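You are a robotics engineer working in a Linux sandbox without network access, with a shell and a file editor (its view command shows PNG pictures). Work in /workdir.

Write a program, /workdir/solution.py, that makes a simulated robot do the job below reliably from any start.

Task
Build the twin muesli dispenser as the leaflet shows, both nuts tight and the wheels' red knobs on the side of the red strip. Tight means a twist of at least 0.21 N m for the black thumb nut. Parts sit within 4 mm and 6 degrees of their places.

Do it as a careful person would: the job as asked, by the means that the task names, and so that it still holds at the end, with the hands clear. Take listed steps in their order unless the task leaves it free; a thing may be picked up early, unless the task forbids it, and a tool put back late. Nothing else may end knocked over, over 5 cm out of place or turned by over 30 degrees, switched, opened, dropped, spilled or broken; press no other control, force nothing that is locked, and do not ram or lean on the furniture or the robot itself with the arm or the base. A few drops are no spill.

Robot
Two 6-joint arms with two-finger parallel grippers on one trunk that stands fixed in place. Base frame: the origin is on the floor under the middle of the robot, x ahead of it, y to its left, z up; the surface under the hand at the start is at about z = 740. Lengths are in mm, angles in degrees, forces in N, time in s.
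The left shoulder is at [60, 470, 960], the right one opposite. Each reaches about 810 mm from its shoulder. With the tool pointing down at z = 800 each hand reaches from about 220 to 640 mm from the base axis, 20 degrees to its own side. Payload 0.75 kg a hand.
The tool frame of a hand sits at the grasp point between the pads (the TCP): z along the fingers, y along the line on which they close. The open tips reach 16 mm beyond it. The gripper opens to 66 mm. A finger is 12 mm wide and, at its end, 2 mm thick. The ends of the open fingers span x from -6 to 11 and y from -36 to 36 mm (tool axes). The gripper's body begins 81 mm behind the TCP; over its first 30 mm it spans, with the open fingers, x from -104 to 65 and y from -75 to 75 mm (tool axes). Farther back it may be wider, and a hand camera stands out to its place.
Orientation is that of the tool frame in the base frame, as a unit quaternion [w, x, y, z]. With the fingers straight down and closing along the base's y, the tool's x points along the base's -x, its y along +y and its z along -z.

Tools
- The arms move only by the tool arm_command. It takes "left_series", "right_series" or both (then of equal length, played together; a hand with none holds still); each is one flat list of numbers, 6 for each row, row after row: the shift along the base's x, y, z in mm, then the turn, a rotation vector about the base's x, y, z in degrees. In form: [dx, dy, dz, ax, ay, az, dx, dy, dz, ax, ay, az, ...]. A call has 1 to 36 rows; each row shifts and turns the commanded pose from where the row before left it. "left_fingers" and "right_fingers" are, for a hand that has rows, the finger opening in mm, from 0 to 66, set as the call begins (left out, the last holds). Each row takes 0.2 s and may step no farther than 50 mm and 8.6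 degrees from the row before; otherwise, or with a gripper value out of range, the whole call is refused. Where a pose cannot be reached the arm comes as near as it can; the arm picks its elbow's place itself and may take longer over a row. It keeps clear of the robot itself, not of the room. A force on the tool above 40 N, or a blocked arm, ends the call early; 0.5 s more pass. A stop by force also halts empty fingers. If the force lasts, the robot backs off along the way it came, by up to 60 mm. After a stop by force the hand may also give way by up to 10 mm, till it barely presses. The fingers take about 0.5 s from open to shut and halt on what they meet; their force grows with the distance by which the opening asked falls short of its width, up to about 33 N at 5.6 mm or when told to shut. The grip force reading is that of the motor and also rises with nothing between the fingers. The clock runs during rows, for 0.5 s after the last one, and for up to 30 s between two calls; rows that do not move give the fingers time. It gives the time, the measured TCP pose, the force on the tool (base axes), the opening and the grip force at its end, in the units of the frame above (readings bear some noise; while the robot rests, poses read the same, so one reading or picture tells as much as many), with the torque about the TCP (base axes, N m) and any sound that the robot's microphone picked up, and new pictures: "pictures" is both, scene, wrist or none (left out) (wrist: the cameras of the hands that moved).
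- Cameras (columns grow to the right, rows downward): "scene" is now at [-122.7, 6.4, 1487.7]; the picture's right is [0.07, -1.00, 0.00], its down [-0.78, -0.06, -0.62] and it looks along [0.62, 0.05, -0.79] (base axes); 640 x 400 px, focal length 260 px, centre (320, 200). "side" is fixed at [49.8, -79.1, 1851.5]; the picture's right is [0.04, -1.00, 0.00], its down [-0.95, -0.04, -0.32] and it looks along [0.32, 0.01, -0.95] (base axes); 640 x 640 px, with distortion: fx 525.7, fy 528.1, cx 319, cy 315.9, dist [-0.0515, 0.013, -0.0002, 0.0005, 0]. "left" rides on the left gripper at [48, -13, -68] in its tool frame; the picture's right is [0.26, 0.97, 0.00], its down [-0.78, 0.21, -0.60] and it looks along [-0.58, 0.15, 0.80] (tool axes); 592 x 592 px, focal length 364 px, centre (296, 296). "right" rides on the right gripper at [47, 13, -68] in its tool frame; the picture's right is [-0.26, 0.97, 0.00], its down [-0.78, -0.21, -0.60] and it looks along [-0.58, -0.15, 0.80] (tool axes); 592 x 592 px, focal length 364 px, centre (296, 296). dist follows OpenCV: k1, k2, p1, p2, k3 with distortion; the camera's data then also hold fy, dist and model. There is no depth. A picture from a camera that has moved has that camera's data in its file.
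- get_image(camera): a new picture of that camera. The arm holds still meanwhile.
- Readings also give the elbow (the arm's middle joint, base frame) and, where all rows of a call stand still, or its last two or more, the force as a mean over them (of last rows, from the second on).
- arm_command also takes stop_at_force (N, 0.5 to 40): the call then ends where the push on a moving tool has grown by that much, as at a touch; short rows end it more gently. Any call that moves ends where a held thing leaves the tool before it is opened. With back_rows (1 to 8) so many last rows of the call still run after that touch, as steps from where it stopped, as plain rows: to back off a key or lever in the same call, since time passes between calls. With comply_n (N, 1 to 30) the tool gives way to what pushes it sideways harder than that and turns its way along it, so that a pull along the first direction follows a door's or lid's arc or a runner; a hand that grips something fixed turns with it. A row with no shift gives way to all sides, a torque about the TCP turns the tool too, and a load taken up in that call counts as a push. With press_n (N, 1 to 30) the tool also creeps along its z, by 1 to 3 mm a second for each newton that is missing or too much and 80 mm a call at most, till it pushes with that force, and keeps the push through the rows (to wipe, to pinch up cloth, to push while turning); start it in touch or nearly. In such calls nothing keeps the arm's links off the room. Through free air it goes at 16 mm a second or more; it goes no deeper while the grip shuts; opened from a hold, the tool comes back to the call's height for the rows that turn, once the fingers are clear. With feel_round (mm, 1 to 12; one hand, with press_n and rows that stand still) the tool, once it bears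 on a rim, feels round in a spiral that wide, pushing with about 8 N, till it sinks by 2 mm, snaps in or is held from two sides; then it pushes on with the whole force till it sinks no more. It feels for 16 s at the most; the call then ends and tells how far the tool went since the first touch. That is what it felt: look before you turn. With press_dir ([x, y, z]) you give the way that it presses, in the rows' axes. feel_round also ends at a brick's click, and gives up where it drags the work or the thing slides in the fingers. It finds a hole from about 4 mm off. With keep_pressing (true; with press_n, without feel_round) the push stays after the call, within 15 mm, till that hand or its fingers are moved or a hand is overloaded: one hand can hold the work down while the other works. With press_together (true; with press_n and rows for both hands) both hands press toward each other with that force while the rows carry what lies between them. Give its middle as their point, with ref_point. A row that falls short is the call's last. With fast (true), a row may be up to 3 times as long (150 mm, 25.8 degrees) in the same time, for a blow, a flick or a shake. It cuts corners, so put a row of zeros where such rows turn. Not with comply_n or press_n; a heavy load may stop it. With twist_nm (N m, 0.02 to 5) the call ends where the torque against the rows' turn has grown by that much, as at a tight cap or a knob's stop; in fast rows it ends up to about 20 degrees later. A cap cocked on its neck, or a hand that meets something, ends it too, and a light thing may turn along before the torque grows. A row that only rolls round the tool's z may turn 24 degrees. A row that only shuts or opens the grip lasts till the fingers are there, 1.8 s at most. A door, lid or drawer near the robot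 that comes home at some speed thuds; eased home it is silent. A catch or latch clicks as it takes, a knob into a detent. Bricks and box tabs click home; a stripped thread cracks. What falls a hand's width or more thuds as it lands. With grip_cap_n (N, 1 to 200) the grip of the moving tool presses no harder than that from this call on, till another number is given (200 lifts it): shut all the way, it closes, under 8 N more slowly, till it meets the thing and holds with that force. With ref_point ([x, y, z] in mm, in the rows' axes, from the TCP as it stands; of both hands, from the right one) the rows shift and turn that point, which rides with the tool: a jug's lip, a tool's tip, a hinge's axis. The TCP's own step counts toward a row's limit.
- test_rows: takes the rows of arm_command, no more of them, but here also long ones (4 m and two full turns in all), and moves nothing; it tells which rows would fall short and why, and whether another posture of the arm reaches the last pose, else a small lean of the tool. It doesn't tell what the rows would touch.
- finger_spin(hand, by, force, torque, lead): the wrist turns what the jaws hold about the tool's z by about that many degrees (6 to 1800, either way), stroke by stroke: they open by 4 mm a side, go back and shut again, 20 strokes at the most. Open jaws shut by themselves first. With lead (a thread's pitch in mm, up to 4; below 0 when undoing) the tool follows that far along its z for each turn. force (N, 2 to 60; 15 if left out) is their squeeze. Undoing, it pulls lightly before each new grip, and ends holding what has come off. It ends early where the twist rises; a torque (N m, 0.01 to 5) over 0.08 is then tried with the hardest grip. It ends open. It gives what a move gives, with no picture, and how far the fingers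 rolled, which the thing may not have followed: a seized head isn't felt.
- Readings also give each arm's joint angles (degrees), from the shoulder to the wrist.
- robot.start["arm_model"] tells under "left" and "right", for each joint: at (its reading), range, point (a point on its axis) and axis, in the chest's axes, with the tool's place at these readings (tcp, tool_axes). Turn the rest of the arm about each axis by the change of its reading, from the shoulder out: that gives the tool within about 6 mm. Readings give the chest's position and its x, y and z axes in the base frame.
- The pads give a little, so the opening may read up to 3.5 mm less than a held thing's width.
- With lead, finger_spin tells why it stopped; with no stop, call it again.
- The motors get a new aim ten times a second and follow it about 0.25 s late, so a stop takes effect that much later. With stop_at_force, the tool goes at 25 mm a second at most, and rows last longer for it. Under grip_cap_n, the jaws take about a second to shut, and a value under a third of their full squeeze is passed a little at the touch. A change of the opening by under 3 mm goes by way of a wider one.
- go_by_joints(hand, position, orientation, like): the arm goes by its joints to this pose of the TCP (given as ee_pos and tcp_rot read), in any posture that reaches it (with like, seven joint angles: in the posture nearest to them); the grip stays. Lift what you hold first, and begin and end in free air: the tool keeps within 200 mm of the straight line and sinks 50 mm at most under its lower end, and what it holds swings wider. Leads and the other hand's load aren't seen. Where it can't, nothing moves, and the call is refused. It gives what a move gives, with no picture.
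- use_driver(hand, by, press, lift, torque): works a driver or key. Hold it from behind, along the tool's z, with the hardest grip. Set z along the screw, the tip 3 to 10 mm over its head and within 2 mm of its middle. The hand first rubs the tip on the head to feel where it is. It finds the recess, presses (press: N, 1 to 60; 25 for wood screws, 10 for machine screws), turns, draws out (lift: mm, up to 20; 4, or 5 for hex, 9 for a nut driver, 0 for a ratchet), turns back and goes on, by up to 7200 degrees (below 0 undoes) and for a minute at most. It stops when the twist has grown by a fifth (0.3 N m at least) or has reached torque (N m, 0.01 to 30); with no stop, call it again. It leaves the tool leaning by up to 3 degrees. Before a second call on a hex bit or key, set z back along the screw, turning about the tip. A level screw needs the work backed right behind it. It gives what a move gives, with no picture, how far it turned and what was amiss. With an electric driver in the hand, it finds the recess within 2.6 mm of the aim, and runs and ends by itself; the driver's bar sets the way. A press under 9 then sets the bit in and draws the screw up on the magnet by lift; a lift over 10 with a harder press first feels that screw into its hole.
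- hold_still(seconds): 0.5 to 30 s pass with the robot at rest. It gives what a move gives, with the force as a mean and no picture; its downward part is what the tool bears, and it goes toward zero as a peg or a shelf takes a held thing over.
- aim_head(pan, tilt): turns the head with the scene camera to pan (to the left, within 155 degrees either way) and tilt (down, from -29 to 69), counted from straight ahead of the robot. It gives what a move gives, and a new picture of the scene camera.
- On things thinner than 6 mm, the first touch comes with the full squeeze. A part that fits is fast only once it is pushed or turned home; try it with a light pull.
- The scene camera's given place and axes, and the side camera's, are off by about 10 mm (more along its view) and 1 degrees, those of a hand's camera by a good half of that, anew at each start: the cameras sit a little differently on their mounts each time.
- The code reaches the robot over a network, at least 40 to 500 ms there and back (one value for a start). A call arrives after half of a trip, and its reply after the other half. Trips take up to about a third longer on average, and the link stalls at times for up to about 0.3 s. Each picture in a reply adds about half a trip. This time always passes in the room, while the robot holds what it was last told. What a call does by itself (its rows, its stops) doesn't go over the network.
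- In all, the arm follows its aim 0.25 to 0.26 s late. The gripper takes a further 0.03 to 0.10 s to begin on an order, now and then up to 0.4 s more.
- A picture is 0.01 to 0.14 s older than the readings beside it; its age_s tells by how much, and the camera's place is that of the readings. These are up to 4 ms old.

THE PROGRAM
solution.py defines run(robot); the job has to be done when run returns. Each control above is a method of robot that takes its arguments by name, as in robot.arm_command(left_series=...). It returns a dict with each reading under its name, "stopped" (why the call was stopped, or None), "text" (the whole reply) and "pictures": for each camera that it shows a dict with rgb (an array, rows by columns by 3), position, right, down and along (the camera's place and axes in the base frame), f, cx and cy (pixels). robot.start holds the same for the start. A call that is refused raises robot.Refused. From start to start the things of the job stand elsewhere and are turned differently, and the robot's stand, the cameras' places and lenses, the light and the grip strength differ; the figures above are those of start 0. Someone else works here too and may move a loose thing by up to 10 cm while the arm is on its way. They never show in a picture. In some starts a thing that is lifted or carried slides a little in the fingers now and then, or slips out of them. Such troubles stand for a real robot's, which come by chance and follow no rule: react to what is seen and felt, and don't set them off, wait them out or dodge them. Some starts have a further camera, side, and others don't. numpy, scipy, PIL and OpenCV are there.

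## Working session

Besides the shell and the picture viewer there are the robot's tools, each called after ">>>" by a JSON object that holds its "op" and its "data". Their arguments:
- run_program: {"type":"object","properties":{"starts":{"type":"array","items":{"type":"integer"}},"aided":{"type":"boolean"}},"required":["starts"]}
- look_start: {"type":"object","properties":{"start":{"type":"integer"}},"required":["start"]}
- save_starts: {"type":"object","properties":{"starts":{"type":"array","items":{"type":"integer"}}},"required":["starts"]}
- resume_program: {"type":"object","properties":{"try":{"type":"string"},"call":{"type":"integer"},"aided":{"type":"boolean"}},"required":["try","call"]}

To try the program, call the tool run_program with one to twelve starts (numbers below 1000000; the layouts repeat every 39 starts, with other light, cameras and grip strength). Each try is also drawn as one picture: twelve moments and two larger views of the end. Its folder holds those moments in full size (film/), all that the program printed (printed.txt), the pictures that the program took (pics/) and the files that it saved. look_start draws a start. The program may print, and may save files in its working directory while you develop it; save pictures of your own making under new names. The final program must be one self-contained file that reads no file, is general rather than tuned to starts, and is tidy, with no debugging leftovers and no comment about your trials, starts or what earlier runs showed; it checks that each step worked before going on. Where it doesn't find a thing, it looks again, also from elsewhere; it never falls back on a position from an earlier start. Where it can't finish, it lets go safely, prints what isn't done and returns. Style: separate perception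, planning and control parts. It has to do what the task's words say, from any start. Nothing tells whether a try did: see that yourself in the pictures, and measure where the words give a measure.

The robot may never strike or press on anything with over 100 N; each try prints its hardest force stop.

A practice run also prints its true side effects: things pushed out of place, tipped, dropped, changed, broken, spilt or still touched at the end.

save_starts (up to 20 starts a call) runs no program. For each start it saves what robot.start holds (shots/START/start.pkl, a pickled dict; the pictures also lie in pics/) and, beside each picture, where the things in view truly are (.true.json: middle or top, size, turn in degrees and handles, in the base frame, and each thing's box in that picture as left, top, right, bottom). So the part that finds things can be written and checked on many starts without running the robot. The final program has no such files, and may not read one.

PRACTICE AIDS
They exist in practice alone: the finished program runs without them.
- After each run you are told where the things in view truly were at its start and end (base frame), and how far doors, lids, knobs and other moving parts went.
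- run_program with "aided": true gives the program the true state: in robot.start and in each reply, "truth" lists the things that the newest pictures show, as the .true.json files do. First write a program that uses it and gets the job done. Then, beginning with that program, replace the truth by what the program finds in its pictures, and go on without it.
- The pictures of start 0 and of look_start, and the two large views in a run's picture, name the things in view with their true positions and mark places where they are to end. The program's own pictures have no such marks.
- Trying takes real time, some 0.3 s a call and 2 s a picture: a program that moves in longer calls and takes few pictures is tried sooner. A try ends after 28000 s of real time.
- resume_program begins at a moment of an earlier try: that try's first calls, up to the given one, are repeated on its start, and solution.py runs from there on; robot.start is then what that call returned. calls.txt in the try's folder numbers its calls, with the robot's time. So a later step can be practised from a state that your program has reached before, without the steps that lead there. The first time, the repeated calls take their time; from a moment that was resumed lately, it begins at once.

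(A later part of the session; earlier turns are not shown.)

```bash
cd /workdir; cat src/00_head.py src/50_grips.py src/55_planner.py
```

```text
"""Builds the twin muesli dispenser with a two-armed robot.

Perception finds the parts with the head's camera and measures them with the hands' cameras; the
same measurements calibrate the arms. Planning picks a hand, a grip and a free path for each part.
Control drives the soft joints onto their aims, and the job checks each step before the next.
"""

import collections
import functools
import itertools
import math
from dataclasses import dataclass, replace

import cv2
import numpy as np
from scipy.linalg import block_diag
from scipy.spatial import ConvexHull
from scipy.spatial.transform import Rotation

TABLE = 740.0
UP = np.array([0.0, 0.0, 1.0])


# ---------------------------------------------------------------------------
# Planning: the leaflet's steps, and the ways to hold each part
# ---------------------------------------------------------------------------

NUT_SEAT, THREAD_PITCH, THREAD_LENGTH = 103.8, 1.25, 7.5


@dataclass(eq=False)
class Step:
    """A step of the leaflet: a kind of part, what it sits on, and its places along and above the base.

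    The gates are the heights over its place at which the part may catch, at its guiding points.
    """
    kind: Kind
    support: Kind
    offsets: tuple
    height: float
    gates: list
    play: float
    guides: list

    def spreads(self):
        """How far a seated part may be shifted and turned from its place, along the base's axes."""
        if self.kind is WHEEL:
            return 0.8, 1.8, 0.4, 0.5, 60, 1.5
        if self.kind is NUT:
            return 0.3, 0.3, 3.0, 2.0, 2.0, 60
        return self.play, self.play, 0.3, 0.4, 0.4, 2.5 if self.kind.period else 60


STEPS = [
    Step(CUP, BASE, pair(50), 13.8, [5.1], 1.5, [(0, 0, 0)]),
    Step(PILLAR, BASE, pair(135), 13.8, [108.2], 0.5, [(0, 0, 0), (0, 0, 40)]),
    Step(YOKE, BASE, (0,), 93.8, [28.2, 10.0], 0.7, [(-135, 0, 0), (135, 0, 0)]),
    Step(NUT, BASE, pair(135), NUT_SEAT + THREAD_LENGTH, [18.2 - THREAD_LENGTH], 0.3, [(0, 0, 0), (0, 0, 15)]),
    Step(CHAMBER, YOKE, pair(50), 91.5, [12.3], 1.3, [(-17, -17, 0), (17, 17, 0)]),
    Step(WHEEL, CHAMBER, pair(50), 131.3, [55.2], 1.5, [(0, -26, 0), (0, 26, 0)]),
    Step(HOPPER, CHAMBER, pair(50), 157.4, [8.1], 1.3, [(-23, -23, 0), (23, 23, 0)]),
    Step(LID, HOPPER, pair(50), 257.3, [8.1], 3.0, [(0, 0, 0)]),
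]


@dataclass(eq=False)
class Goal:
    """Where a part is to go, after any of some turns: a pose on its support, or on the table if it has none."""
    local: np.ndarray
    turns: list
    step: Step = None
    support: Thing = None

    def placement(self):
        return self.local if self.support is None else self.support.placement() @ self.local

    def entry(self):
        return self.step.gates[0] if self.step else 0.0


@dataclass(eq=False)
class Place:
    """A place in the dispenser, and the part that was put there."""
    step: Step
    offset: float
    part: Thing = None
    tight: bool = False

    def __str__(self):
        return f"the {self.step.kind.name} at {self.offset:+} mm along the base"

    def local(self):
        return pose((self.offset, 0, self.step.height - self.tight * THREAD_LENGTH))

    def filled(self):
        return self.part is not None and isinstance(self.part.parent, Thing)

    def done(self):
        return self.filled() and (self.tight or self.step.kind is not NUT)


class Agenda:
    """The dispenser's places in the leaflet's order."""

    def __init__(self, world):
        self.world = world
        self.places = [Place(step, offset) for step in STEPS for offset in step.offsets]

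    def undone(self):
        return [place for place in self.places if not place.done()]

    def fill(self, place, part):
        for other in self.places:
            if other.part is part:
                other.part, other.tight = None, False
        place.part, place.tight = part, False

    def goal(self, place):
        step = place.step
        turns = [spun(1, angle) for angle in range(0, 360, 15)] if step.kind is WHEEL else step.kind.twins
        for below in self.places:
            if below.step.kind is step.support and below.offset in (0, place.offset) and below.filled():
                return Goal(inverse(below.local()) @ place.local(), turns, step, below.part)
        return Goal(place.local(), turns, step, self.world.base)

    def part_for(self, place, taken=()):
        """The loose part that was meant for a place, else the one that lies farthest towards its side."""
        base = inverse(self.world.base.placement())
        loose = [thing for thing in self.world.all(place.step.kind)
                 if thing.located and thing.parent is None and thing not in taken]
        if place.part in loose:
            return place.part
        return max(loose, key=lambda thing: place.offset * carry(base, thing.centre())[0], default=None)


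DOWN = np.diag([-1.0, 1.0, -1.0])
TILTS = (0, 10, 20, 30, 35, 40, 45, 50, 60, -10, -20, -30, -40, -50)


@dataclass(eq=False)
class Grip:
    """The tool's pose in a part's frame, the part's width there and the opening that passes over it.

    With a drop, the part is let go so far above its place, and slides down the rest of the way.
    """
    tool: np.ndarray
    width: float
    opening: float
    cost: float
    drop: float = 0.0


def grips(point, yaws, width, opening, cost=0.0, best_tilt=10, drop=0.0, frame=np.eye(4), pad=PAD, tilts=TILTS):
    """Grips from above with the pads at this point, tilted about the line on which they close."""
    return [Grip(frame @ pose(point, about(2, yaw) @ about(1, -tilt) @ DOWN) @ pose(-pad), width, opening,
                 cost + ((tilt - best_tilt) / (40 if tilt > best_tilt else 25)) ** 2, drop)
            for yaw in yaws for tilt in tilts]


GRIPS = {
    CUP: grips((0, 0, 28), [0], 52.5, 66),
    PILLAR: grips((0, 0, 64), [0], 23.6, 44),
    YOKE: [grip for x in (0, -20, 20) for grip in grips((x, 0, 8.5), [0], 57.6, 66, abs(x) / 10)]
    + grips((0, 0, 8.5), [90], 62.6, 66, 8),
    NUT: grips((0, 0, 11.5), [0], 29.4, 48, best_tilt=0),
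    CHAMBER: grips((0, 0, 58), [90], 55.8, 66) + grips((-16, 0, 58), [0], 55.8, 66, 2.5),
    WHEEL: [grip for roll in range(0, 60, 15) for drop in (0, 15)
            for grip in grips((0, -46, 0), pair(90), 29.0, 46, drop / 5, drop=drop, frame=spun(1, roll))],
    HOPPER: [grip for angle in range(0, 90, 15)
             for grip in grips((0, 39.5, 97), (0, 180), 4.2, 26, frame=spun(2, angle))],
    LID: grips((0, 0, 22), [0], 20.8, 42),
}
TWISTING_GRIPS = grips((0, 0, 10.5), [0], 29.4, 46, best_tilt=0, pad=PAD - (2.5, 0, 0),
                       tilts=(0, 8, -8, 16, -16, 24, -24, 32, 40))


# ---------------------------------------------------------------------------
# Planning: free postures and routes
# ---------------------------------------------------------------------------

def trunk_shape():
    shape = Shape()
    shape.block((-100, 170), pair(620), (700, 836), BLACK)
    for side in pair(470):
        shape.drum((100, 70), (836, 900), BLACK, frame=pose((60, side, 0)), outline=False)
    return shape.finish()


TRUNK = trunk_shape()
HOVER, LIFT, ABOVE = 55.0, 30.0, 18.0
EASY, FEASIBLE = 14.0, 40.0


def gap_between(one, other, limit):
    """Roughly the distance between two bodies, each a shape and a pose; the limit if it is more."""
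    apart = np.linalg.norm(carry(one[1], one[0].middle) - carry(other[1], other[0].middle))
    if apart < one[0].radius + other[0].radius + limit:
        for (shape, placement), (solid, frame) in (one, other), (other, one):
            points = carry(inverse(frame) @ placement, shape.skin)
            points = points[np.all((points > solid.low - limit) & (points < solid.high + limit), 1)]
            if len(points):
                limit = min(limit, solid.clearance(points).min())
    return limit


def height_of(body):
    return carry(body[1], body[0].hull)[:, 2].min() - TABLE


def backed(tools, distance):
    return tools @ pose((0, 0, -distance))


def lifted(frames, height):
    return pose(height * UP) @ frames


def strain(hand, tools):
    """The cost of the posture at each tool pose; infinite where it is out of reach."""
    joints = hand.joints_for(tools)
    room = hand.linkage.room(joints)
    tilt = np.degrees(np.arccos(np.clip(-tools[..., 2, 2], -1, 1)))
    cost = (np.maximum(25 - room, 0) / 14) ** 2 + (tilt / 35) ** 2 + (joints[..., 5] / 200) ** 2
    return np.where((room > 0) & (tilt < 75), cost + (joints[..., 3] / 90) ** 2, np.inf)


def arm_gap(hand, joints, opening, obstacles, limit, load=None):
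    """How near an arm in this posture, or its load, comes to the obstacles, the table or the trunk."""
    jaws, gripper, forearm, _ = hand.bodies(joints, opening)
    bodies = [jaws, gripper, forearm] + ([(load.shape, jaws[1] @ load.local)] if load else [])
    limit = min(limit, height_of(jaws) + 12, *map(height_of, bodies[1:]))
    for body, obstacle in itertools.product(bodies, obstacles + [(TRUNK, np.eye(4))]):
        if limit > 0:
            limit = gap_between(body, obstacle, limit)
    return limit


class Site:
    """The ways to hold a part at one place, where it may have any of some poses."""

    def __init__(self, hands, shape, grips, poses, obstacles, entry=0.0):
        self.hands, self.shape, self.grips, self.obstacles = hands, shape, grips, obstacles
        self.poses = np.array([lifted(poses, grip.drop if entry else 0) for grip in grips])
        held = np.array([grip.tool for grip in grips])[:, None]
        tools, top = self.poses @ held, lifted(poses @ held, max(entry + ABOVE, LIFT))
        self.stations = np.stack([tools, backed(tools, HOVER / 2), backed(tools, HOVER), top], 2)
        self.strains = {hand: strain(hand, self.stations).max(-1) for hand in hands}
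        self.known = {}

    def best(self, hand, g):
        """The cost and the index of the best pose for a hand with grip g; tight places cost more."""
        if (hand, g) not in self.known:
            best, strains = (np.inf, -1), self.strains[hand][g]
            for index in np.argsort(strains):
                if strains[index] < best[0]:
                    best = min(best, (strains[index] + self.tightness(hand, g, index), index))
            self.known[hand, g] = best
        return self.known[hand, g]

    def tightness(self, hand, g, index):
        opening, tools, gap = self.grips[g].opening, self.stations[g, index], 12.0
        jaws, gripper = (hand.jaws(opening), tools[0]), (hand.gripper, tools[0])
        part = self.shape, self.poses[g, index]
        if height_of(jaws) < 1 or gap_between(jaws, part, 1) < 1 or gap_between(gripper, part, 4) < 4:
            return np.inf
        for tool in tools:
            gap = arm_gap(hand, hand.joints_for(tool), opening, self.obstacles, gap)
            if gap < 2:
                return np.inf
        return ((12 - gap) / 6) ** 2


@dataclass
class Transfer:
    """A hand, a grip, and which of the part's poses it takes at either site."""
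    cost: float
    hand: Hand
    grip: Grip
    twin: int
    turn: int


def transfer(source, target, limit=np.inf):
    """The best way from one site to another with one grip, for less than the limit; None if there is none."""
    own, best = np.array([grip.cost for grip in source.grips]), None
    options = [(bound, hand, g) for hand in source.hands
               for g, bound in enumerate(own + source.strains[hand].min(1) + target.strains[hand].min(1))]
    for bound, hand, g in sorted(options, key=lambda option: option[0]):
        if bound >= limit:
            break
        picking, index = source.best(hand, g)
        if picking < limit and (cost := own[g] + picking + target.best(hand, g)[0]) < limit:
            limit = cost
            best = Transfer(cost, hand, source.grips[g], index, target.best(hand, g)[1])
    return best


@dataclass
class Stroke:
    """A hand, its grip on a nut, and how far it can turn the nut with that grip."""
    hand: Hand
    grip: Grip
    angle: float


class Planner:
    def __init__(self, world):
        self.world = world
        self.random = np.random.default_rng(0)

    def obstacles(self, *ignored, moved=None):
        """The shapes and poses of the things at rest, some of them perhaps at other poses."""
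        return [(thing.shape, (moved or {}).get(thing, thing.placement())) for thing in self.world.things
                if thing.located and not thing.held() and thing not in ignored]

    def gap(self, hand):
        return arm_gap(hand, hand.joints, None, self.obstacles(), 30, self.world.load(hand))

    def site(self, thing, goal=None, obstacles=None):
        """The site of a part where it is, or at a goal."""
        goal = goal or Goal(thing.placement(), thing.kind.twins)
        return Site(self.world.hands, thing.shape, GRIPS[thing.kind], goal.placement() @ np.array(goal.turns),
                    obstacles or self.obstacles(thing), goal.entry())

    def forecast(self, agenda):
        """For each loose part, its sites on the table and in the dispenser once the earlier parts are in."""
        sites, moved = {}, {}
        for place in agenda.places:
            thing = None if place.filled() else agenda.part_for(place, moved)
            if thing:
                obstacles, goal = self.obstacles(thing, moved=moved), agenda.goal(place)
                sites[thing] = self.site(thing, None, obstacles), self.site(thing, goal, obstacles)
                moved[thing] = goal.placement()
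        return sites

    def free_spots(self, thing):
        """Places on the table, amid the things, where this one could stand clear of the others."""
        hull = ConvexHull(np.array(self.world.extent)[:, :2]).equations
        spots = np.array([(x, y, TABLE) for x in range(250, 600, 25) for y in range(-500, 501, 25)])
        spots = spots[(spots[:, :2] @ hull[:, :2].T + hull[:, 2]).max(1) < 10]
        for shape, placement in self.obstacles(thing):
            footprint = ConvexHull(carry(placement, shape.hull)[:, :2]).equations
            needed = np.ptp(thing.shape.hull, axis=0)[:2].min() / 2 + 28
            spots = spots[(spots[:, :2] @ footprint[:, :2].T + footprint[:, 2]).max(1) > needed]
        return spots

    def stops(self, thing, spots, rest):
        """Goals on the table at these spots, in this rest, that leave room all round."""
        obstacles, middle = self.obstacles(thing), carry(rest, thing.shape.middle) * (1, 1, 0)
        for spot, yaw in itertools.product(spots, np.arange(0, thing.kind.yaw_period(rest) or 1, 30)):
            placement = pose(spot, about(2, yaw)) @ pose(-middle) @ rest
            if min(gap_between((thing.shape, placement), other, 20) for other in obstacles) >= 20:
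                yield Goal(placement, thing.kind.twins)

    def relay(self, thing, target, limit=FEASIBLE, away_from=None):
        """A goal on the table by way of which a part gets to a site, or None."""
        def shoulder_near(point):
            return min((hand.linkage.shoulder for hand in self.world.hands), key=lambda s: np.linalg.norm(s - point))

        source, best = self.site(thing), None
        if not all(transfer(site, site) for site in (source, target)):
            return None
        shoulders = [shoulder_near(site.poses[0, 0, :3, 3]) for site in (source, target)]
        spots = [spot for spot in self.free_spots(thing)
                 if not away_from or np.linalg.norm(spot - away_from.centre()) > 130]
        spots.sort(key=lambda spot: np.linalg.norm(spot - thing.centre()) + sum(
            max(np.linalg.norm(spot - shoulder) - 500, 0) ** 2 / 10 for shoulder in shoulders))
        for goal in self.stops(thing, spots[:3] + spots[3:80:8], thing.kind.rests[0]):
            first = transfer(source, self.site(thing, goal), limit)
            onward = first and transfer(self.site(thing, goal, target.obstacles), target, limit - first.cost)
            if onward:
                best, limit = goal, first.cost + onward.cost - 0.5
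        return best

    def blocker(self, thing):
        """A loose neighbour without which a part could be picked, or None."""
        loose = [other for other in self.world.things if other.located and other.parent is None
                 and other.kind in GRIPS and other is not thing]
        loose.sort(key=lambda other: gap_between(*((t.shape, t.placement()) for t in (thing, other)), 200))
        for other in loose[:4]:
            site = self.site(thing, None, self.obstacles(thing, other))
            if transfer(site, site):
                return other
        return None

    def preparation(self, agenda, settled):
        """A part and a goal on the table for it that make a later step easier; None if there is no such move."""
        sites = self.forecast(agenda)
        for thing, (source, target) in sites.items():
            if thing in settled or transfer(source, target, EASY):
                continue
            direct = transfer(source, target)
            goal = self.relay(thing, target, direct.cost if direct else FEASIBLE)
            if goal:
                return thing, goal
            blocker = not direct and not transfer(source, source) and self.blocker(thing)
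            goal = blocker in sites.keys() - settled and self.relay(blocker, sites[blocker][1], away_from=thing)
            if goal:
                return blocker, goal
            if direct:
                settled.add(thing)
        return None

    def best_turn(self, hand, grip, goal):
        """The cost and the index of the goal's best turn for the load, as it lies in the fingers now."""
        load = self.world.load(hand)
        grip = replace(grip, tool=inverse(load.local))
        poses = goal.placement() @ np.array(goal.turns)
        return Site([hand], load.shape, [grip], poses, self.obstacles(), goal.entry()).best(hand, 0)

    def aside(self, hand, grip):
        """A goal on the table for the load and its best turn, upright if that can be; or None."""
        load, home = self.world.load(hand), hand.linkage.shoulder * (0, 0.6, 0) + (400, 0, TABLE)
        spots = sorted(self.free_spots(load), key=lambda spot: np.linalg.norm(spot - home))
        for rest in load.kind.rests:
            best, least = None, np.inf
            for count, goal in enumerate(self.stops(load, spots[::5] + spots, rest)):
                cost, index = self.best_turn(hand, grip, goal)
                if cost < least:
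                    best, least = (goal, index), cost
                if least < count / 4 or count > 400:
                    break
            if best:
                return best
        return None

    def stroke(self, nut):
        """The best way to turn a nut on its rod: a long stroke with an upright hand. None if there is none."""
        obstacles, best, merit = self.obstacles(nut, self.world.base), None, -np.inf
        turns = np.array([spun(2, -yaw) for yaw in range(0, 720, 8)])
        for grip, hand in itertools.product(TWISTING_GRIPS, self.world.hands):
            tools = nut.placement() @ turns @ grip.tool
            postures, penalty = hand.joints_for(tools), 3 * (180 - lean(grip.tool))
            free = hand.linkage.room(postures) > 4
            free &= hand.linkage.room(hand.joints_for(backed(tools, HOVER / 2))) > 0
            if min(4 * free.sum(), 288) - penalty <= merit:
                continue
            free[:45] = free[45:] = [ok and arm_gap(hand, joints, grip.opening, obstacles, 3) >= 3
                                     for ok, joints in zip(free[:45], postures)]
            linked = free[:-1] & free[1:] & (np.abs(np.diff(postures, axis=0)).max(1) < 20)
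            for first in range(45):
                length = np.r_[linked[first:], False].argmin()
                angle = 8 * min(length, 36)
                if angle >= 24 and angle - penalty > merit:
                    start = turns[first + max(length - 36, 0) // 2] @ grip.tool
                    best, merit = Stroke(hand, replace(grip, tool=start), angle), angle - penalty
        return best

    def viewpoint(self, hand, spot, tried=()):
        """The cost and posture of a look at a spot from a direction other than those tried, and the direction."""
        eye, ray = hand.camera.local[:3, 3], hand.camera.local[:3, :3] @ unit((0, -0.3, 1))
        tools = np.array([pose(spot, about(2, yaw) @ about(1, -tilt) @ DOWN) @ pose(-eye - far * ray)
                          for yaw in range(0, 360, 20) for tilt in range(-40, 21, 10) for far in (280, 340)])
        rays, postures = tools[:, :3, :3] @ ray, hand.joints_for(tools)
        costs = 0.5 * strain(hand, tools) + 8 * np.maximum(rays[:, 2] + 0.9, 0)
        costs += np.linalg.norm(postures - hand.joints, axis=1) / 150
        for direction in tried:
            costs += 20 * np.maximum(rays @ direction - 0.8, 0)
        obstacles = self.obstacles()
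        for index in np.argsort(costs)[:np.isfinite(costs).sum()]:
            if arm_gap(hand, postures[index], 66, obstacles, 35, self.world.load(hand)) >= 35:
                return costs[index], postures[index], rays[index]
        return np.inf, None, None

    def route(self, hand, end, opening):
        """Postures that lead clear of everything from the present one to the end; None if none are found."""
        start, load, obstacles = hand.joints, self.world.load(hand), self.obstacles()

        def gap(joints):
            return arm_gap(hand, joints, opening, obstacles, 22, load)

        ends = [(hand.tool(joints)[:3, 3], gap(joints) - 3) for joints in (start, end)]

        def free(path):
            for a, b in zip(path, path[1:]):
                count = math.ceil(np.abs((b - a) * (10, 10, 9, 4, 4, 3)).sum() / 22)
                for joints in self.random.permutation(np.linspace(a, b, count + 1)[1:]):
                    place = hand.tool(joints)[:3, 3]
                    needed = min(22, *(near + 0.15 * np.linalg.norm(place - point) for point, near in ends))
                    if hand.linkage.room(joints) < -8 or gap(joints) < needed:
                        return False
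            return True

        def raised(joints, angle):
            joints = joints + angle * np.array([0, -1, 0.2, 0, 0.8, 0])
            return np.clip(joints, hand.linkage.LOWEST, hand.linkage.HIGHEST)

        if free([start, end]):
            return [end]
        angles = sorted(itertools.product((0, 5, 10, 16, 24, 34), repeat=2), key=lambda two: 3 * max(two) + sum(two))
        for first, last in angles[1:]:
            path = [start, raised(start, first), raised(end, last), end]
            if free(path):
                return path[1:]
        for _ in range(150):
            vias = [raised(joints + self.random.normal(0, (7, 5, 12, 12, 12, 15)), self.random.uniform(0, 35))
                    for joints in (start, end)]
            if free([start, *vias, end]):
                return [*vias, end]
        return None
```

```bash
cd /workdir; cat src/60_arm.py src/65_skills.py
```

```text
# ---------------------------------------------------------------------------
# Control: driving the soft joints onto their aims
# ---------------------------------------------------------------------------

class Setback(Exception):
    """Something did not go as planned."""


class Servo:
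    """Learns how far each joint rests from its command: by a sag, by friction and by a wander that fades."""

    SAG = np.array([0.0, 0.18, 0.15, 0.45, 0.14, 0.0])
    FRICTION = np.array([0.11, 0.12, 0.48, 0.10, 0.14, 0.10])
    LOADED_FRICTION = np.array([0.0, 0.11, 0.0, 0.0, 0.0, 0.0])
    WANDER = np.array([0.13, 0.17, 0.28, 0.17, 0.22, 0.22])

    def __init__(self, linkage):
        self.linkage = linkage
        self.learned = np.zeros((6, 3))
        self.covariance = np.array([np.diag([0.15, 0.05, wander]) ** 2 for wander in self.WANDER])

    def lag(self, joints, ways=0):
        loads = self.linkage.loads(joints)
        sag, friction, wander = self.learned.T
        friction = np.maximum(self.FRICTION + self.LOADED_FRICTION * np.abs(loads) + friction, 0.02)
        return self.SAG * loads + sag + wander - ways * friction

    def commands(self, start, postures):
        """The joint commands that lead through the postures, and the way that each joint moves last."""
        self.age(np.linalg.norm(np.diff([start, *postures], axis=0), axis=1).sum())
        commands, ways, reached = [], np.zeros(6), start
        for joints in postures:
            moving = np.abs(joints - reached) > 0.04
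            ways, reached = np.where(moving, np.sign(joints - reached), ways), np.where(moving, joints, reached)
            commands.append(joints - self.lag(joints, ways))
        return commands, ways

    def age(self, travel):
        """With each motion the wander is partly drawn anew, and the sag changes a little."""
        kept = 0.25 + 0.35 * math.exp(-travel / 15)
        self.learned[:, 2] *= kept
        self.covariance *= np.outer([1, 1, kept], [1, 1, kept])
        self.covariance[:, 2, 2] += (1 - kept ** 2) * self.WANDER ** 2
        self.loosen(0.005 + 0.007 * math.sqrt(travel))

    def loosen(self, sag):
        self.covariance[:, 0, 0] += sag ** 2

    def learn(self, errors, ways):
        for k in np.nonzero(ways)[0]:
            slopes = np.array([1.0, -ways[k], 1.0])
            shared = self.covariance[k] @ slopes
            gain = shared / (slopes @ shared + 0.08 ** 2)
            self.learned[k] += gain * np.clip(errors[k], -0.8, 0.8)
            self.covariance[k] -= np.outer(gain, shared)


class Arm:
    """Moves one hand. Its aims are true poses, as the world's belief has them."""

    def __init__(self, robot, world, hand):
        self.robot, self.world, self.hand, self.linkage = robot, world, hand, hand.linkage
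        self.servo = Servo(hand.linkage)
        self.reply = robot.start
        self.picture = self.grip = None
        self.assume_command()

    def call(self, control, **arguments):
        """Uses one of the robot's controls and takes in its readings."""
        try:
            self.reply = getattr(self.robot, control)(**arguments)
        except self.robot.Refused as refusal:
            raise Setback(f"the robot refused a call ({refusal})") from None
        self.world.read(self.reply)
        self.picture = (self.reply.get("pictures") or {}).get(self.hand.name)

    def assume_command(self):
        """After a motion of the robot's own, the command is only known to lie near the readings."""
        self.command = self.linkage.tool(self.hand.joints - self.servo.lag(self.hand.joints))
        self.exact = False

    def synchronise(self):
        """In free air, sets the command anew by an absolute move to where the hand is."""
        if not self.exact:
            self.assume_command()
            quaternion = np.roll(Rotation.from_matrix(self.command[:3, :3]).as_quat(), 1)
            like = np.insert(self.hand.joints * self.linkage.senses, 2, 0.0)
            self.call("go_by_joints", hand=self.hand.name, position=self.command[:3, 3].tolist(),
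                      orientation=quaternion.tolist(), like=like.tolist())
            self.exact = True

    def play(self, poses, opening=None, picture=False, **options):
        """Commands one pose for each row. Gives the reason if the robot stopped early."""
        name, poses = self.hand.name, subdivided([self.command] + poses, 48.0, 8.4)
        if opening is not None:
            options[f"{name}_fingers"] = opening
        for first in range(0, len(poses), 36):
            path = [self.command] + poses[first:first + 36]
            rows = np.concatenate([step_between(a, b) for a, b in zip(path, path[1:])]).round(5)
            pictures = "wrist" if picture and first + 36 >= len(poses) else "none"
            self.call("arm_command", **{f"{name}_series": rows.tolist()}, pictures=pictures, **options)
            self.command = path[-1]
            if self.reply["stopped"]:
                self.assume_command()
                return self.reply["stopped"]
        return None

    def paced(self, waypoints, pace):
        """Postures along the waypoints, so many mm a row at most, easing in and out."""
        path = [self.hand.joints]
        for joints in waypoints:
            path += list(np.linspace(path[-1], joints, math.ceil(np.abs(joints - path[-1]).max() / 3) + 2)[1:])
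        tools = [self.linkage.tool(joints) for joints in path]
        steps = np.array([step_between(a, b) for a, b in zip(tools, tools[1:])])
        turning = np.maximum(np.linalg.norm(steps[:, 3:], axis=1), np.abs(np.diff(path, axis=0)).max(1))
        rows = np.maximum(np.linalg.norm(steps[:, :3], axis=1) / pace, turning / min(7.0, pace / 3))
        marks = np.r_[0, np.cumsum(rows + 1e-9)]
        for count in itertools.count(1):
            speeds = np.minimum(np.arange(1, count + 1), np.arange(count, 0, -1)) * max(0.34, 5 / pace)
            covered = np.cumsum(np.minimum(speeds, 1))
            if covered[-1] >= marks[-1]:
                reached = covered / covered[-1] * marks[-1]
                return list(np.transpose([np.interp(reached, marks, column) for column in np.transpose(path)]))

    def follow(self, waypoints, pace, opening=None, picture=False, free=True):
        """Moves through postures. In free air it learns from where it ends, and leaves the joints at ease."""
        aim = waypoints[-1]
        commands, ways = self.servo.commands(self.hand.joints, self.paced(waypoints, pace))
        commands += commands[-1:] * 2 + [aim - self.servo.lag(aim)]
        stopped = self.play([self.linkage.tool(joints) for joints in commands], opening, picture)
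        if stopped:
            raise Setback(f"the {self.hand.name} arm was stopped ({stopped})")
        if self.grip and not self.holds():
            raise Setback(f"the {self.hand.name} hand has lost its load")
        if free:
            if np.linalg.norm(step_between(self.hand.tool(aim), self.hand.placement())[:3]) > 18:
                self.assume_command()
                raise Setback(f"the {self.hand.name} arm fell short of its aim")
            self.servo.learn(self.hand.joints - aim, ways)

    def postures(self, tools):
        """Postures along straight lines through some tool poses."""
        postures = [self.hand.joints_for(tool) for tool in subdivided([self.hand.placement()] + tools, 6.0, 6.0)]
        if min(map(self.linkage.room, postures)) < min(-7, self.linkage.room(self.hand.joints) - 1):
            raise Setback(f"the {self.hand.name} arm cannot reach its aim")
        return postures

    def line(self, tool, pace, picture=True, free=True):
        self.follow(self.postures([tool]), pace, None, picture, free)

    def arc(self, axis, angle):
        """Tool poses along a turn about a frame's z axis."""
        tool = inverse(axis) @ self.hand.placement()
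        return [axis @ spun(2, part) @ tool for part in np.linspace(0, angle, math.ceil(abs(angle) / 8) + 1)[1:]]

    def screw(self, axis, angle, **options):
        """Turns clockwise down a thread from where the hand is. Tells whether the twist stopped it."""
        tool = inverse(axis) @ self.hand.placement()
        postures = [self.hand.joints_for(axis @ pose(-THREAD_PITCH * part / 360 * UP, about(2, -part)) @ tool)
                    for part in np.linspace(0, angle, math.ceil(angle / 7) + 1)[1:]]
        commands = self.servo.commands(self.hand.joints, postures)[0]
        stopped = self.play([self.linkage.tool(joints) for joints in commands], **options)
        if stopped:
            self.command = self.linkage.tool(self.hand.joints)
        return bool(stopped)

    def twist(self):
        """The torque against a clockwise turn, as the wrist's last motor feels it."""
        return -np.array(self.reply[f"{self.hand.name}_ft_torque"]) @ self.linkage.tool(self.hand.joints)[:3, 2]

    def set_fingers(self, opening, picture=False):
        self.play([self.command] * 4, opening, picture)

    def shut(self, grip):
        self.grip = grip
        self.set_fingers(0, picture=True)
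        if not self.holds():
            raise Setback(f"the {self.hand.name} hand did not close on its part")

    def holds(self):
        return max(self.grip.width - 5.5, 0.8) < self.hand.opening < self.grip.width + 3

    def let_go(self):
        opening, self.grip = self.grip.opening, None
        self.set_fingers(opening)

    def look(self, *focus):
        """Measures things in the newest picture of this hand. Gives those seen."""
        if self.picture is None:
            self.play([self.command], picture=True)
        picture, self.picture = self.picture, None
        return self.world.look(self.hand, picture, focus)


# ---------------------------------------------------------------------------
# Control: gripping, inserting and tightening, guided by the hand's camera
# ---------------------------------------------------------------------------

TIGHT = 0.33


def close_in(arm, thing, grip, distances=(HOVER / 2, 0, 0, 0), tolerance=1.3):
    """Brings the open fingers round a thing."""
    misses = 0
    for distance in distances:
        arm.line(backed(thing.placement() @ grip.tool, distance), 8)
        misses = 0 if thing in arm.look(thing) else misses + 1
        if not thing.sure or misses > 1:
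            raise Setback(f"the {thing.kind.name} is no longer where it was")
        if distance == 0 and pad_error(arm.hand, thing, grip) < tolerance:
            break


def pad_error(hand, thing, grip):
    return np.linalg.norm(carry(thing.placement() @ grip.tool, PAD) - carry(hand.placement(), PAD))


def pick(arm, thing, grip):
    close_in(arm, thing, grip)
    arm.shut(grip)
    thing.support = 0.0
    thing.attach(arm.hand)
    thing.loosen((0.7, 0.7, 0.7, 1.5, 2.0, 1.5), pose(PAD))
    arm.servo.loosen(0.1)
    arm.line(lifted(arm.hand.placement(), LIFT), 8)
    if thing not in arm.look():
        raise Setback(f"the {thing.kind.name} is not seen in the hand")


class Insertion:
    """Lowers a hand's load to its goal."""

    def __init__(self, arm, goal, turn):
        self.arm, self.goal, self.turn = arm, goal, goal.turns[turn]
        self.thing, self.drop = arm.world.load(arm.hand), arm.grip.drop if goal.step else 0.0
        self.bottom = self.drop or -2.5

    def target(self):
        return self.goal.placement() @ self.turn

    def aim(self, height):
        """The tool's pose at which the load is so high over its goal."""
        return lifted(self.target(), height) @ inverse(self.thing.local)

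    def height(self):
        return self.thing.placement()[2, 3] - self.target()[2, 3]

    def gaps(self):
        """The ways from their places to the load's guiding points."""
        return carry(self.thing.placement(), self.goal.step.guides) - carry(self.target(), self.goal.step.guides)

    def look(self):
        self.arm.look(self.goal.support, self.arm.world.base)

    def hover(self, gate):
        for gap in 7.0, 5.0, 5.0, 4.5:
            self.arm.line(self.aim(gate + gap), 5, free=gate >= self.goal.entry())
            self.look()
            misfit = np.linalg.norm(self.gaps()[:, :2], axis=1).max()
            if misfit < 0.7 + 0.3 * self.goal.step.play and self.height() < gate + 9:
                break

    def press(self, height, pace, by_way_of=()):
        self.arm.follow(self.arm.postures([*by_way_of, self.aim(height)]), pace, picture=True, free=False)
        self.arm.world.jostle(1.0 if by_way_of else 0.3)
        self.look()

    def enter(self, gate):
        """Passes a height at which the load may catch. If it does, lifts it and comes down again in circles."""
        for attempt in range(8):
            radius = min(0.8 * attempt, 2.4)
            self.hover(gate)
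            circles = [shifted(self.aim(gate + 2 - 6 * share), about(2, 1200 * share + 100 * attempt)[0] * radius)
                       for share in np.linspace(0, 1, 25 if attempt else 0)]
            self.press(max(gate - 7, self.bottom), max(radius, 1) if attempt else 2.5, circles)
            if self.gaps()[:, 2].max() < max(gate - 3, self.drop + 2):
                return
        raise Setback(f"the {self.thing.kind.name} does not go in")

    def insert(self):
        for gate in self.goal.step.gates:
            self.enter(gate)
        for attempt in itertools.count():
            if self.height() <= self.drop + 1.2:
                return
            if attempt > 5:
                raise Setback(f"the {self.thing.kind.name} does not go home")
            if attempt % 2 and self.gaps()[:, 2].max() > self.drop + 3:
                self.enter(self.gaps()[:, 2].max())
            else:
                self.press(self.bottom - 0.7 * attempt, 6)

    def set_down(self):
        self.arm.line(self.aim(5), 6)
        self.look()
        for depth in 1.5, 3.0, 4.5:
            self.press(-depth, 3)
            if self.height() < 1.0:
                break

    def run(self):
        """Sets the load in or down, lets go and backs off."""
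        arm, thing, step = self.arm, self.thing, self.goal.step
        if step:
            self.insert()
        else:
            self.set_down()
        arm.let_go()
        thing.attach(arm.world.base if step else None)
        thing.local[2, 3] -= self.drop
        if thing.kind is WHEEL:
            thing.loosen((0.7, 1.0, 1.0, 1, 12, 1), thing.local)
        else:
            thing.relabel(inverse(self.turn))
            thing.loosen((0.7, 0.7, 1.0, 1, 1, 1))
        arm.servo.loosen(0.1)
        arm.line(backed(arm.hand.placement(), HOVER), 10)
        return thing in arm.look(thing)


class Tightening:
    """Runs a nut down its rod, stroke by stroke, till it is tight."""

    def __init__(self, arm, nut, stroke):
        self.arm, self.nut, self.stroke = arm, nut, stroke
        self.twists, self.resisted = [0.0] * 12, False

    def height(self):
        return self.nut.local[2, 3] - NUT_SEAT

    def yaw(self):
        return heading(self.arm.hand.seen_from(self.nut)[0][:, 1])

    def tight(self):
        return np.mean(self.twists[-3:]) > TIGHT or np.mean(self.twists[-12:]) > 0.8 * TIGHT

    def look(self):
        self.arm.world.jostle(0.4)
        self.arm.look(self.nut)

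    def turn(self, room):
        """Turns the nut briskly while it is far from its seat, else by a few degrees. Gives how far it went."""
        free, before, axis = 360 * (self.height() - 0.45) / THREAD_PITCH, self.yaw(), self.nut.placement()
        if free > 20 and not self.resisted:
            self.resisted = self.arm.screw(axis, min(free, room, 250), picture=True, twist_nm=TIGHT)
        else:
            self.arm.screw(axis, 4 if self.twists[-1] > 0.15 else 10)
        self.twists.append(self.arm.twist())
        turned = (before - self.yaw() + 30) % 360 - 30
        self.nut.local[2, 3] = max(self.nut.local[2, 3] - THREAD_PITCH * turned / 360, NUT_SEAT)
        self.nut.loosen((0.02, 0.02, 0.02 + turned / 1500, 0.02, 0.02, 0))
        if self.arm.picture is not None:
            self.look()
        return turned

    def make_stroke(self):
        turned = 0.0
        self.arm.shut(self.stroke.grip)
        self.look()
        for _ in range(40):
            turned += self.turn(self.stroke.angle - turned)
            if self.tight() or turned > self.stroke.angle - 8 or not self.arm.holds():
                break
        self.arm.let_go()
        return turned

    def run(self):
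        arm, nut, grip = self.arm, self.nut, self.stroke.grip
        close_in(arm, nut, grip)
        for _ in range(math.ceil(360 * (self.height() / THREAD_PITCH + 1.5) / (self.stroke.angle - 8))):
            turned = self.make_stroke()
            if self.tight():
                break
            path = arm.arc(nut.placement(), turned)[:-1] + [nut.placement() @ grip.tool]
            arm.follow(arm.postures(path), 21, picture=True)
            self.look()
            if pad_error(arm.hand, nut, grip) > 2.2:
                close_in(arm, nut, grip, (0, 0, 0), 2.2)
        arm.line(backed(arm.hand.placement(), HOVER / 2), 8)
        self.look()
        if not self.tight() or self.height() > 1.5:
            raise Setback("the nut does not get tight")
```

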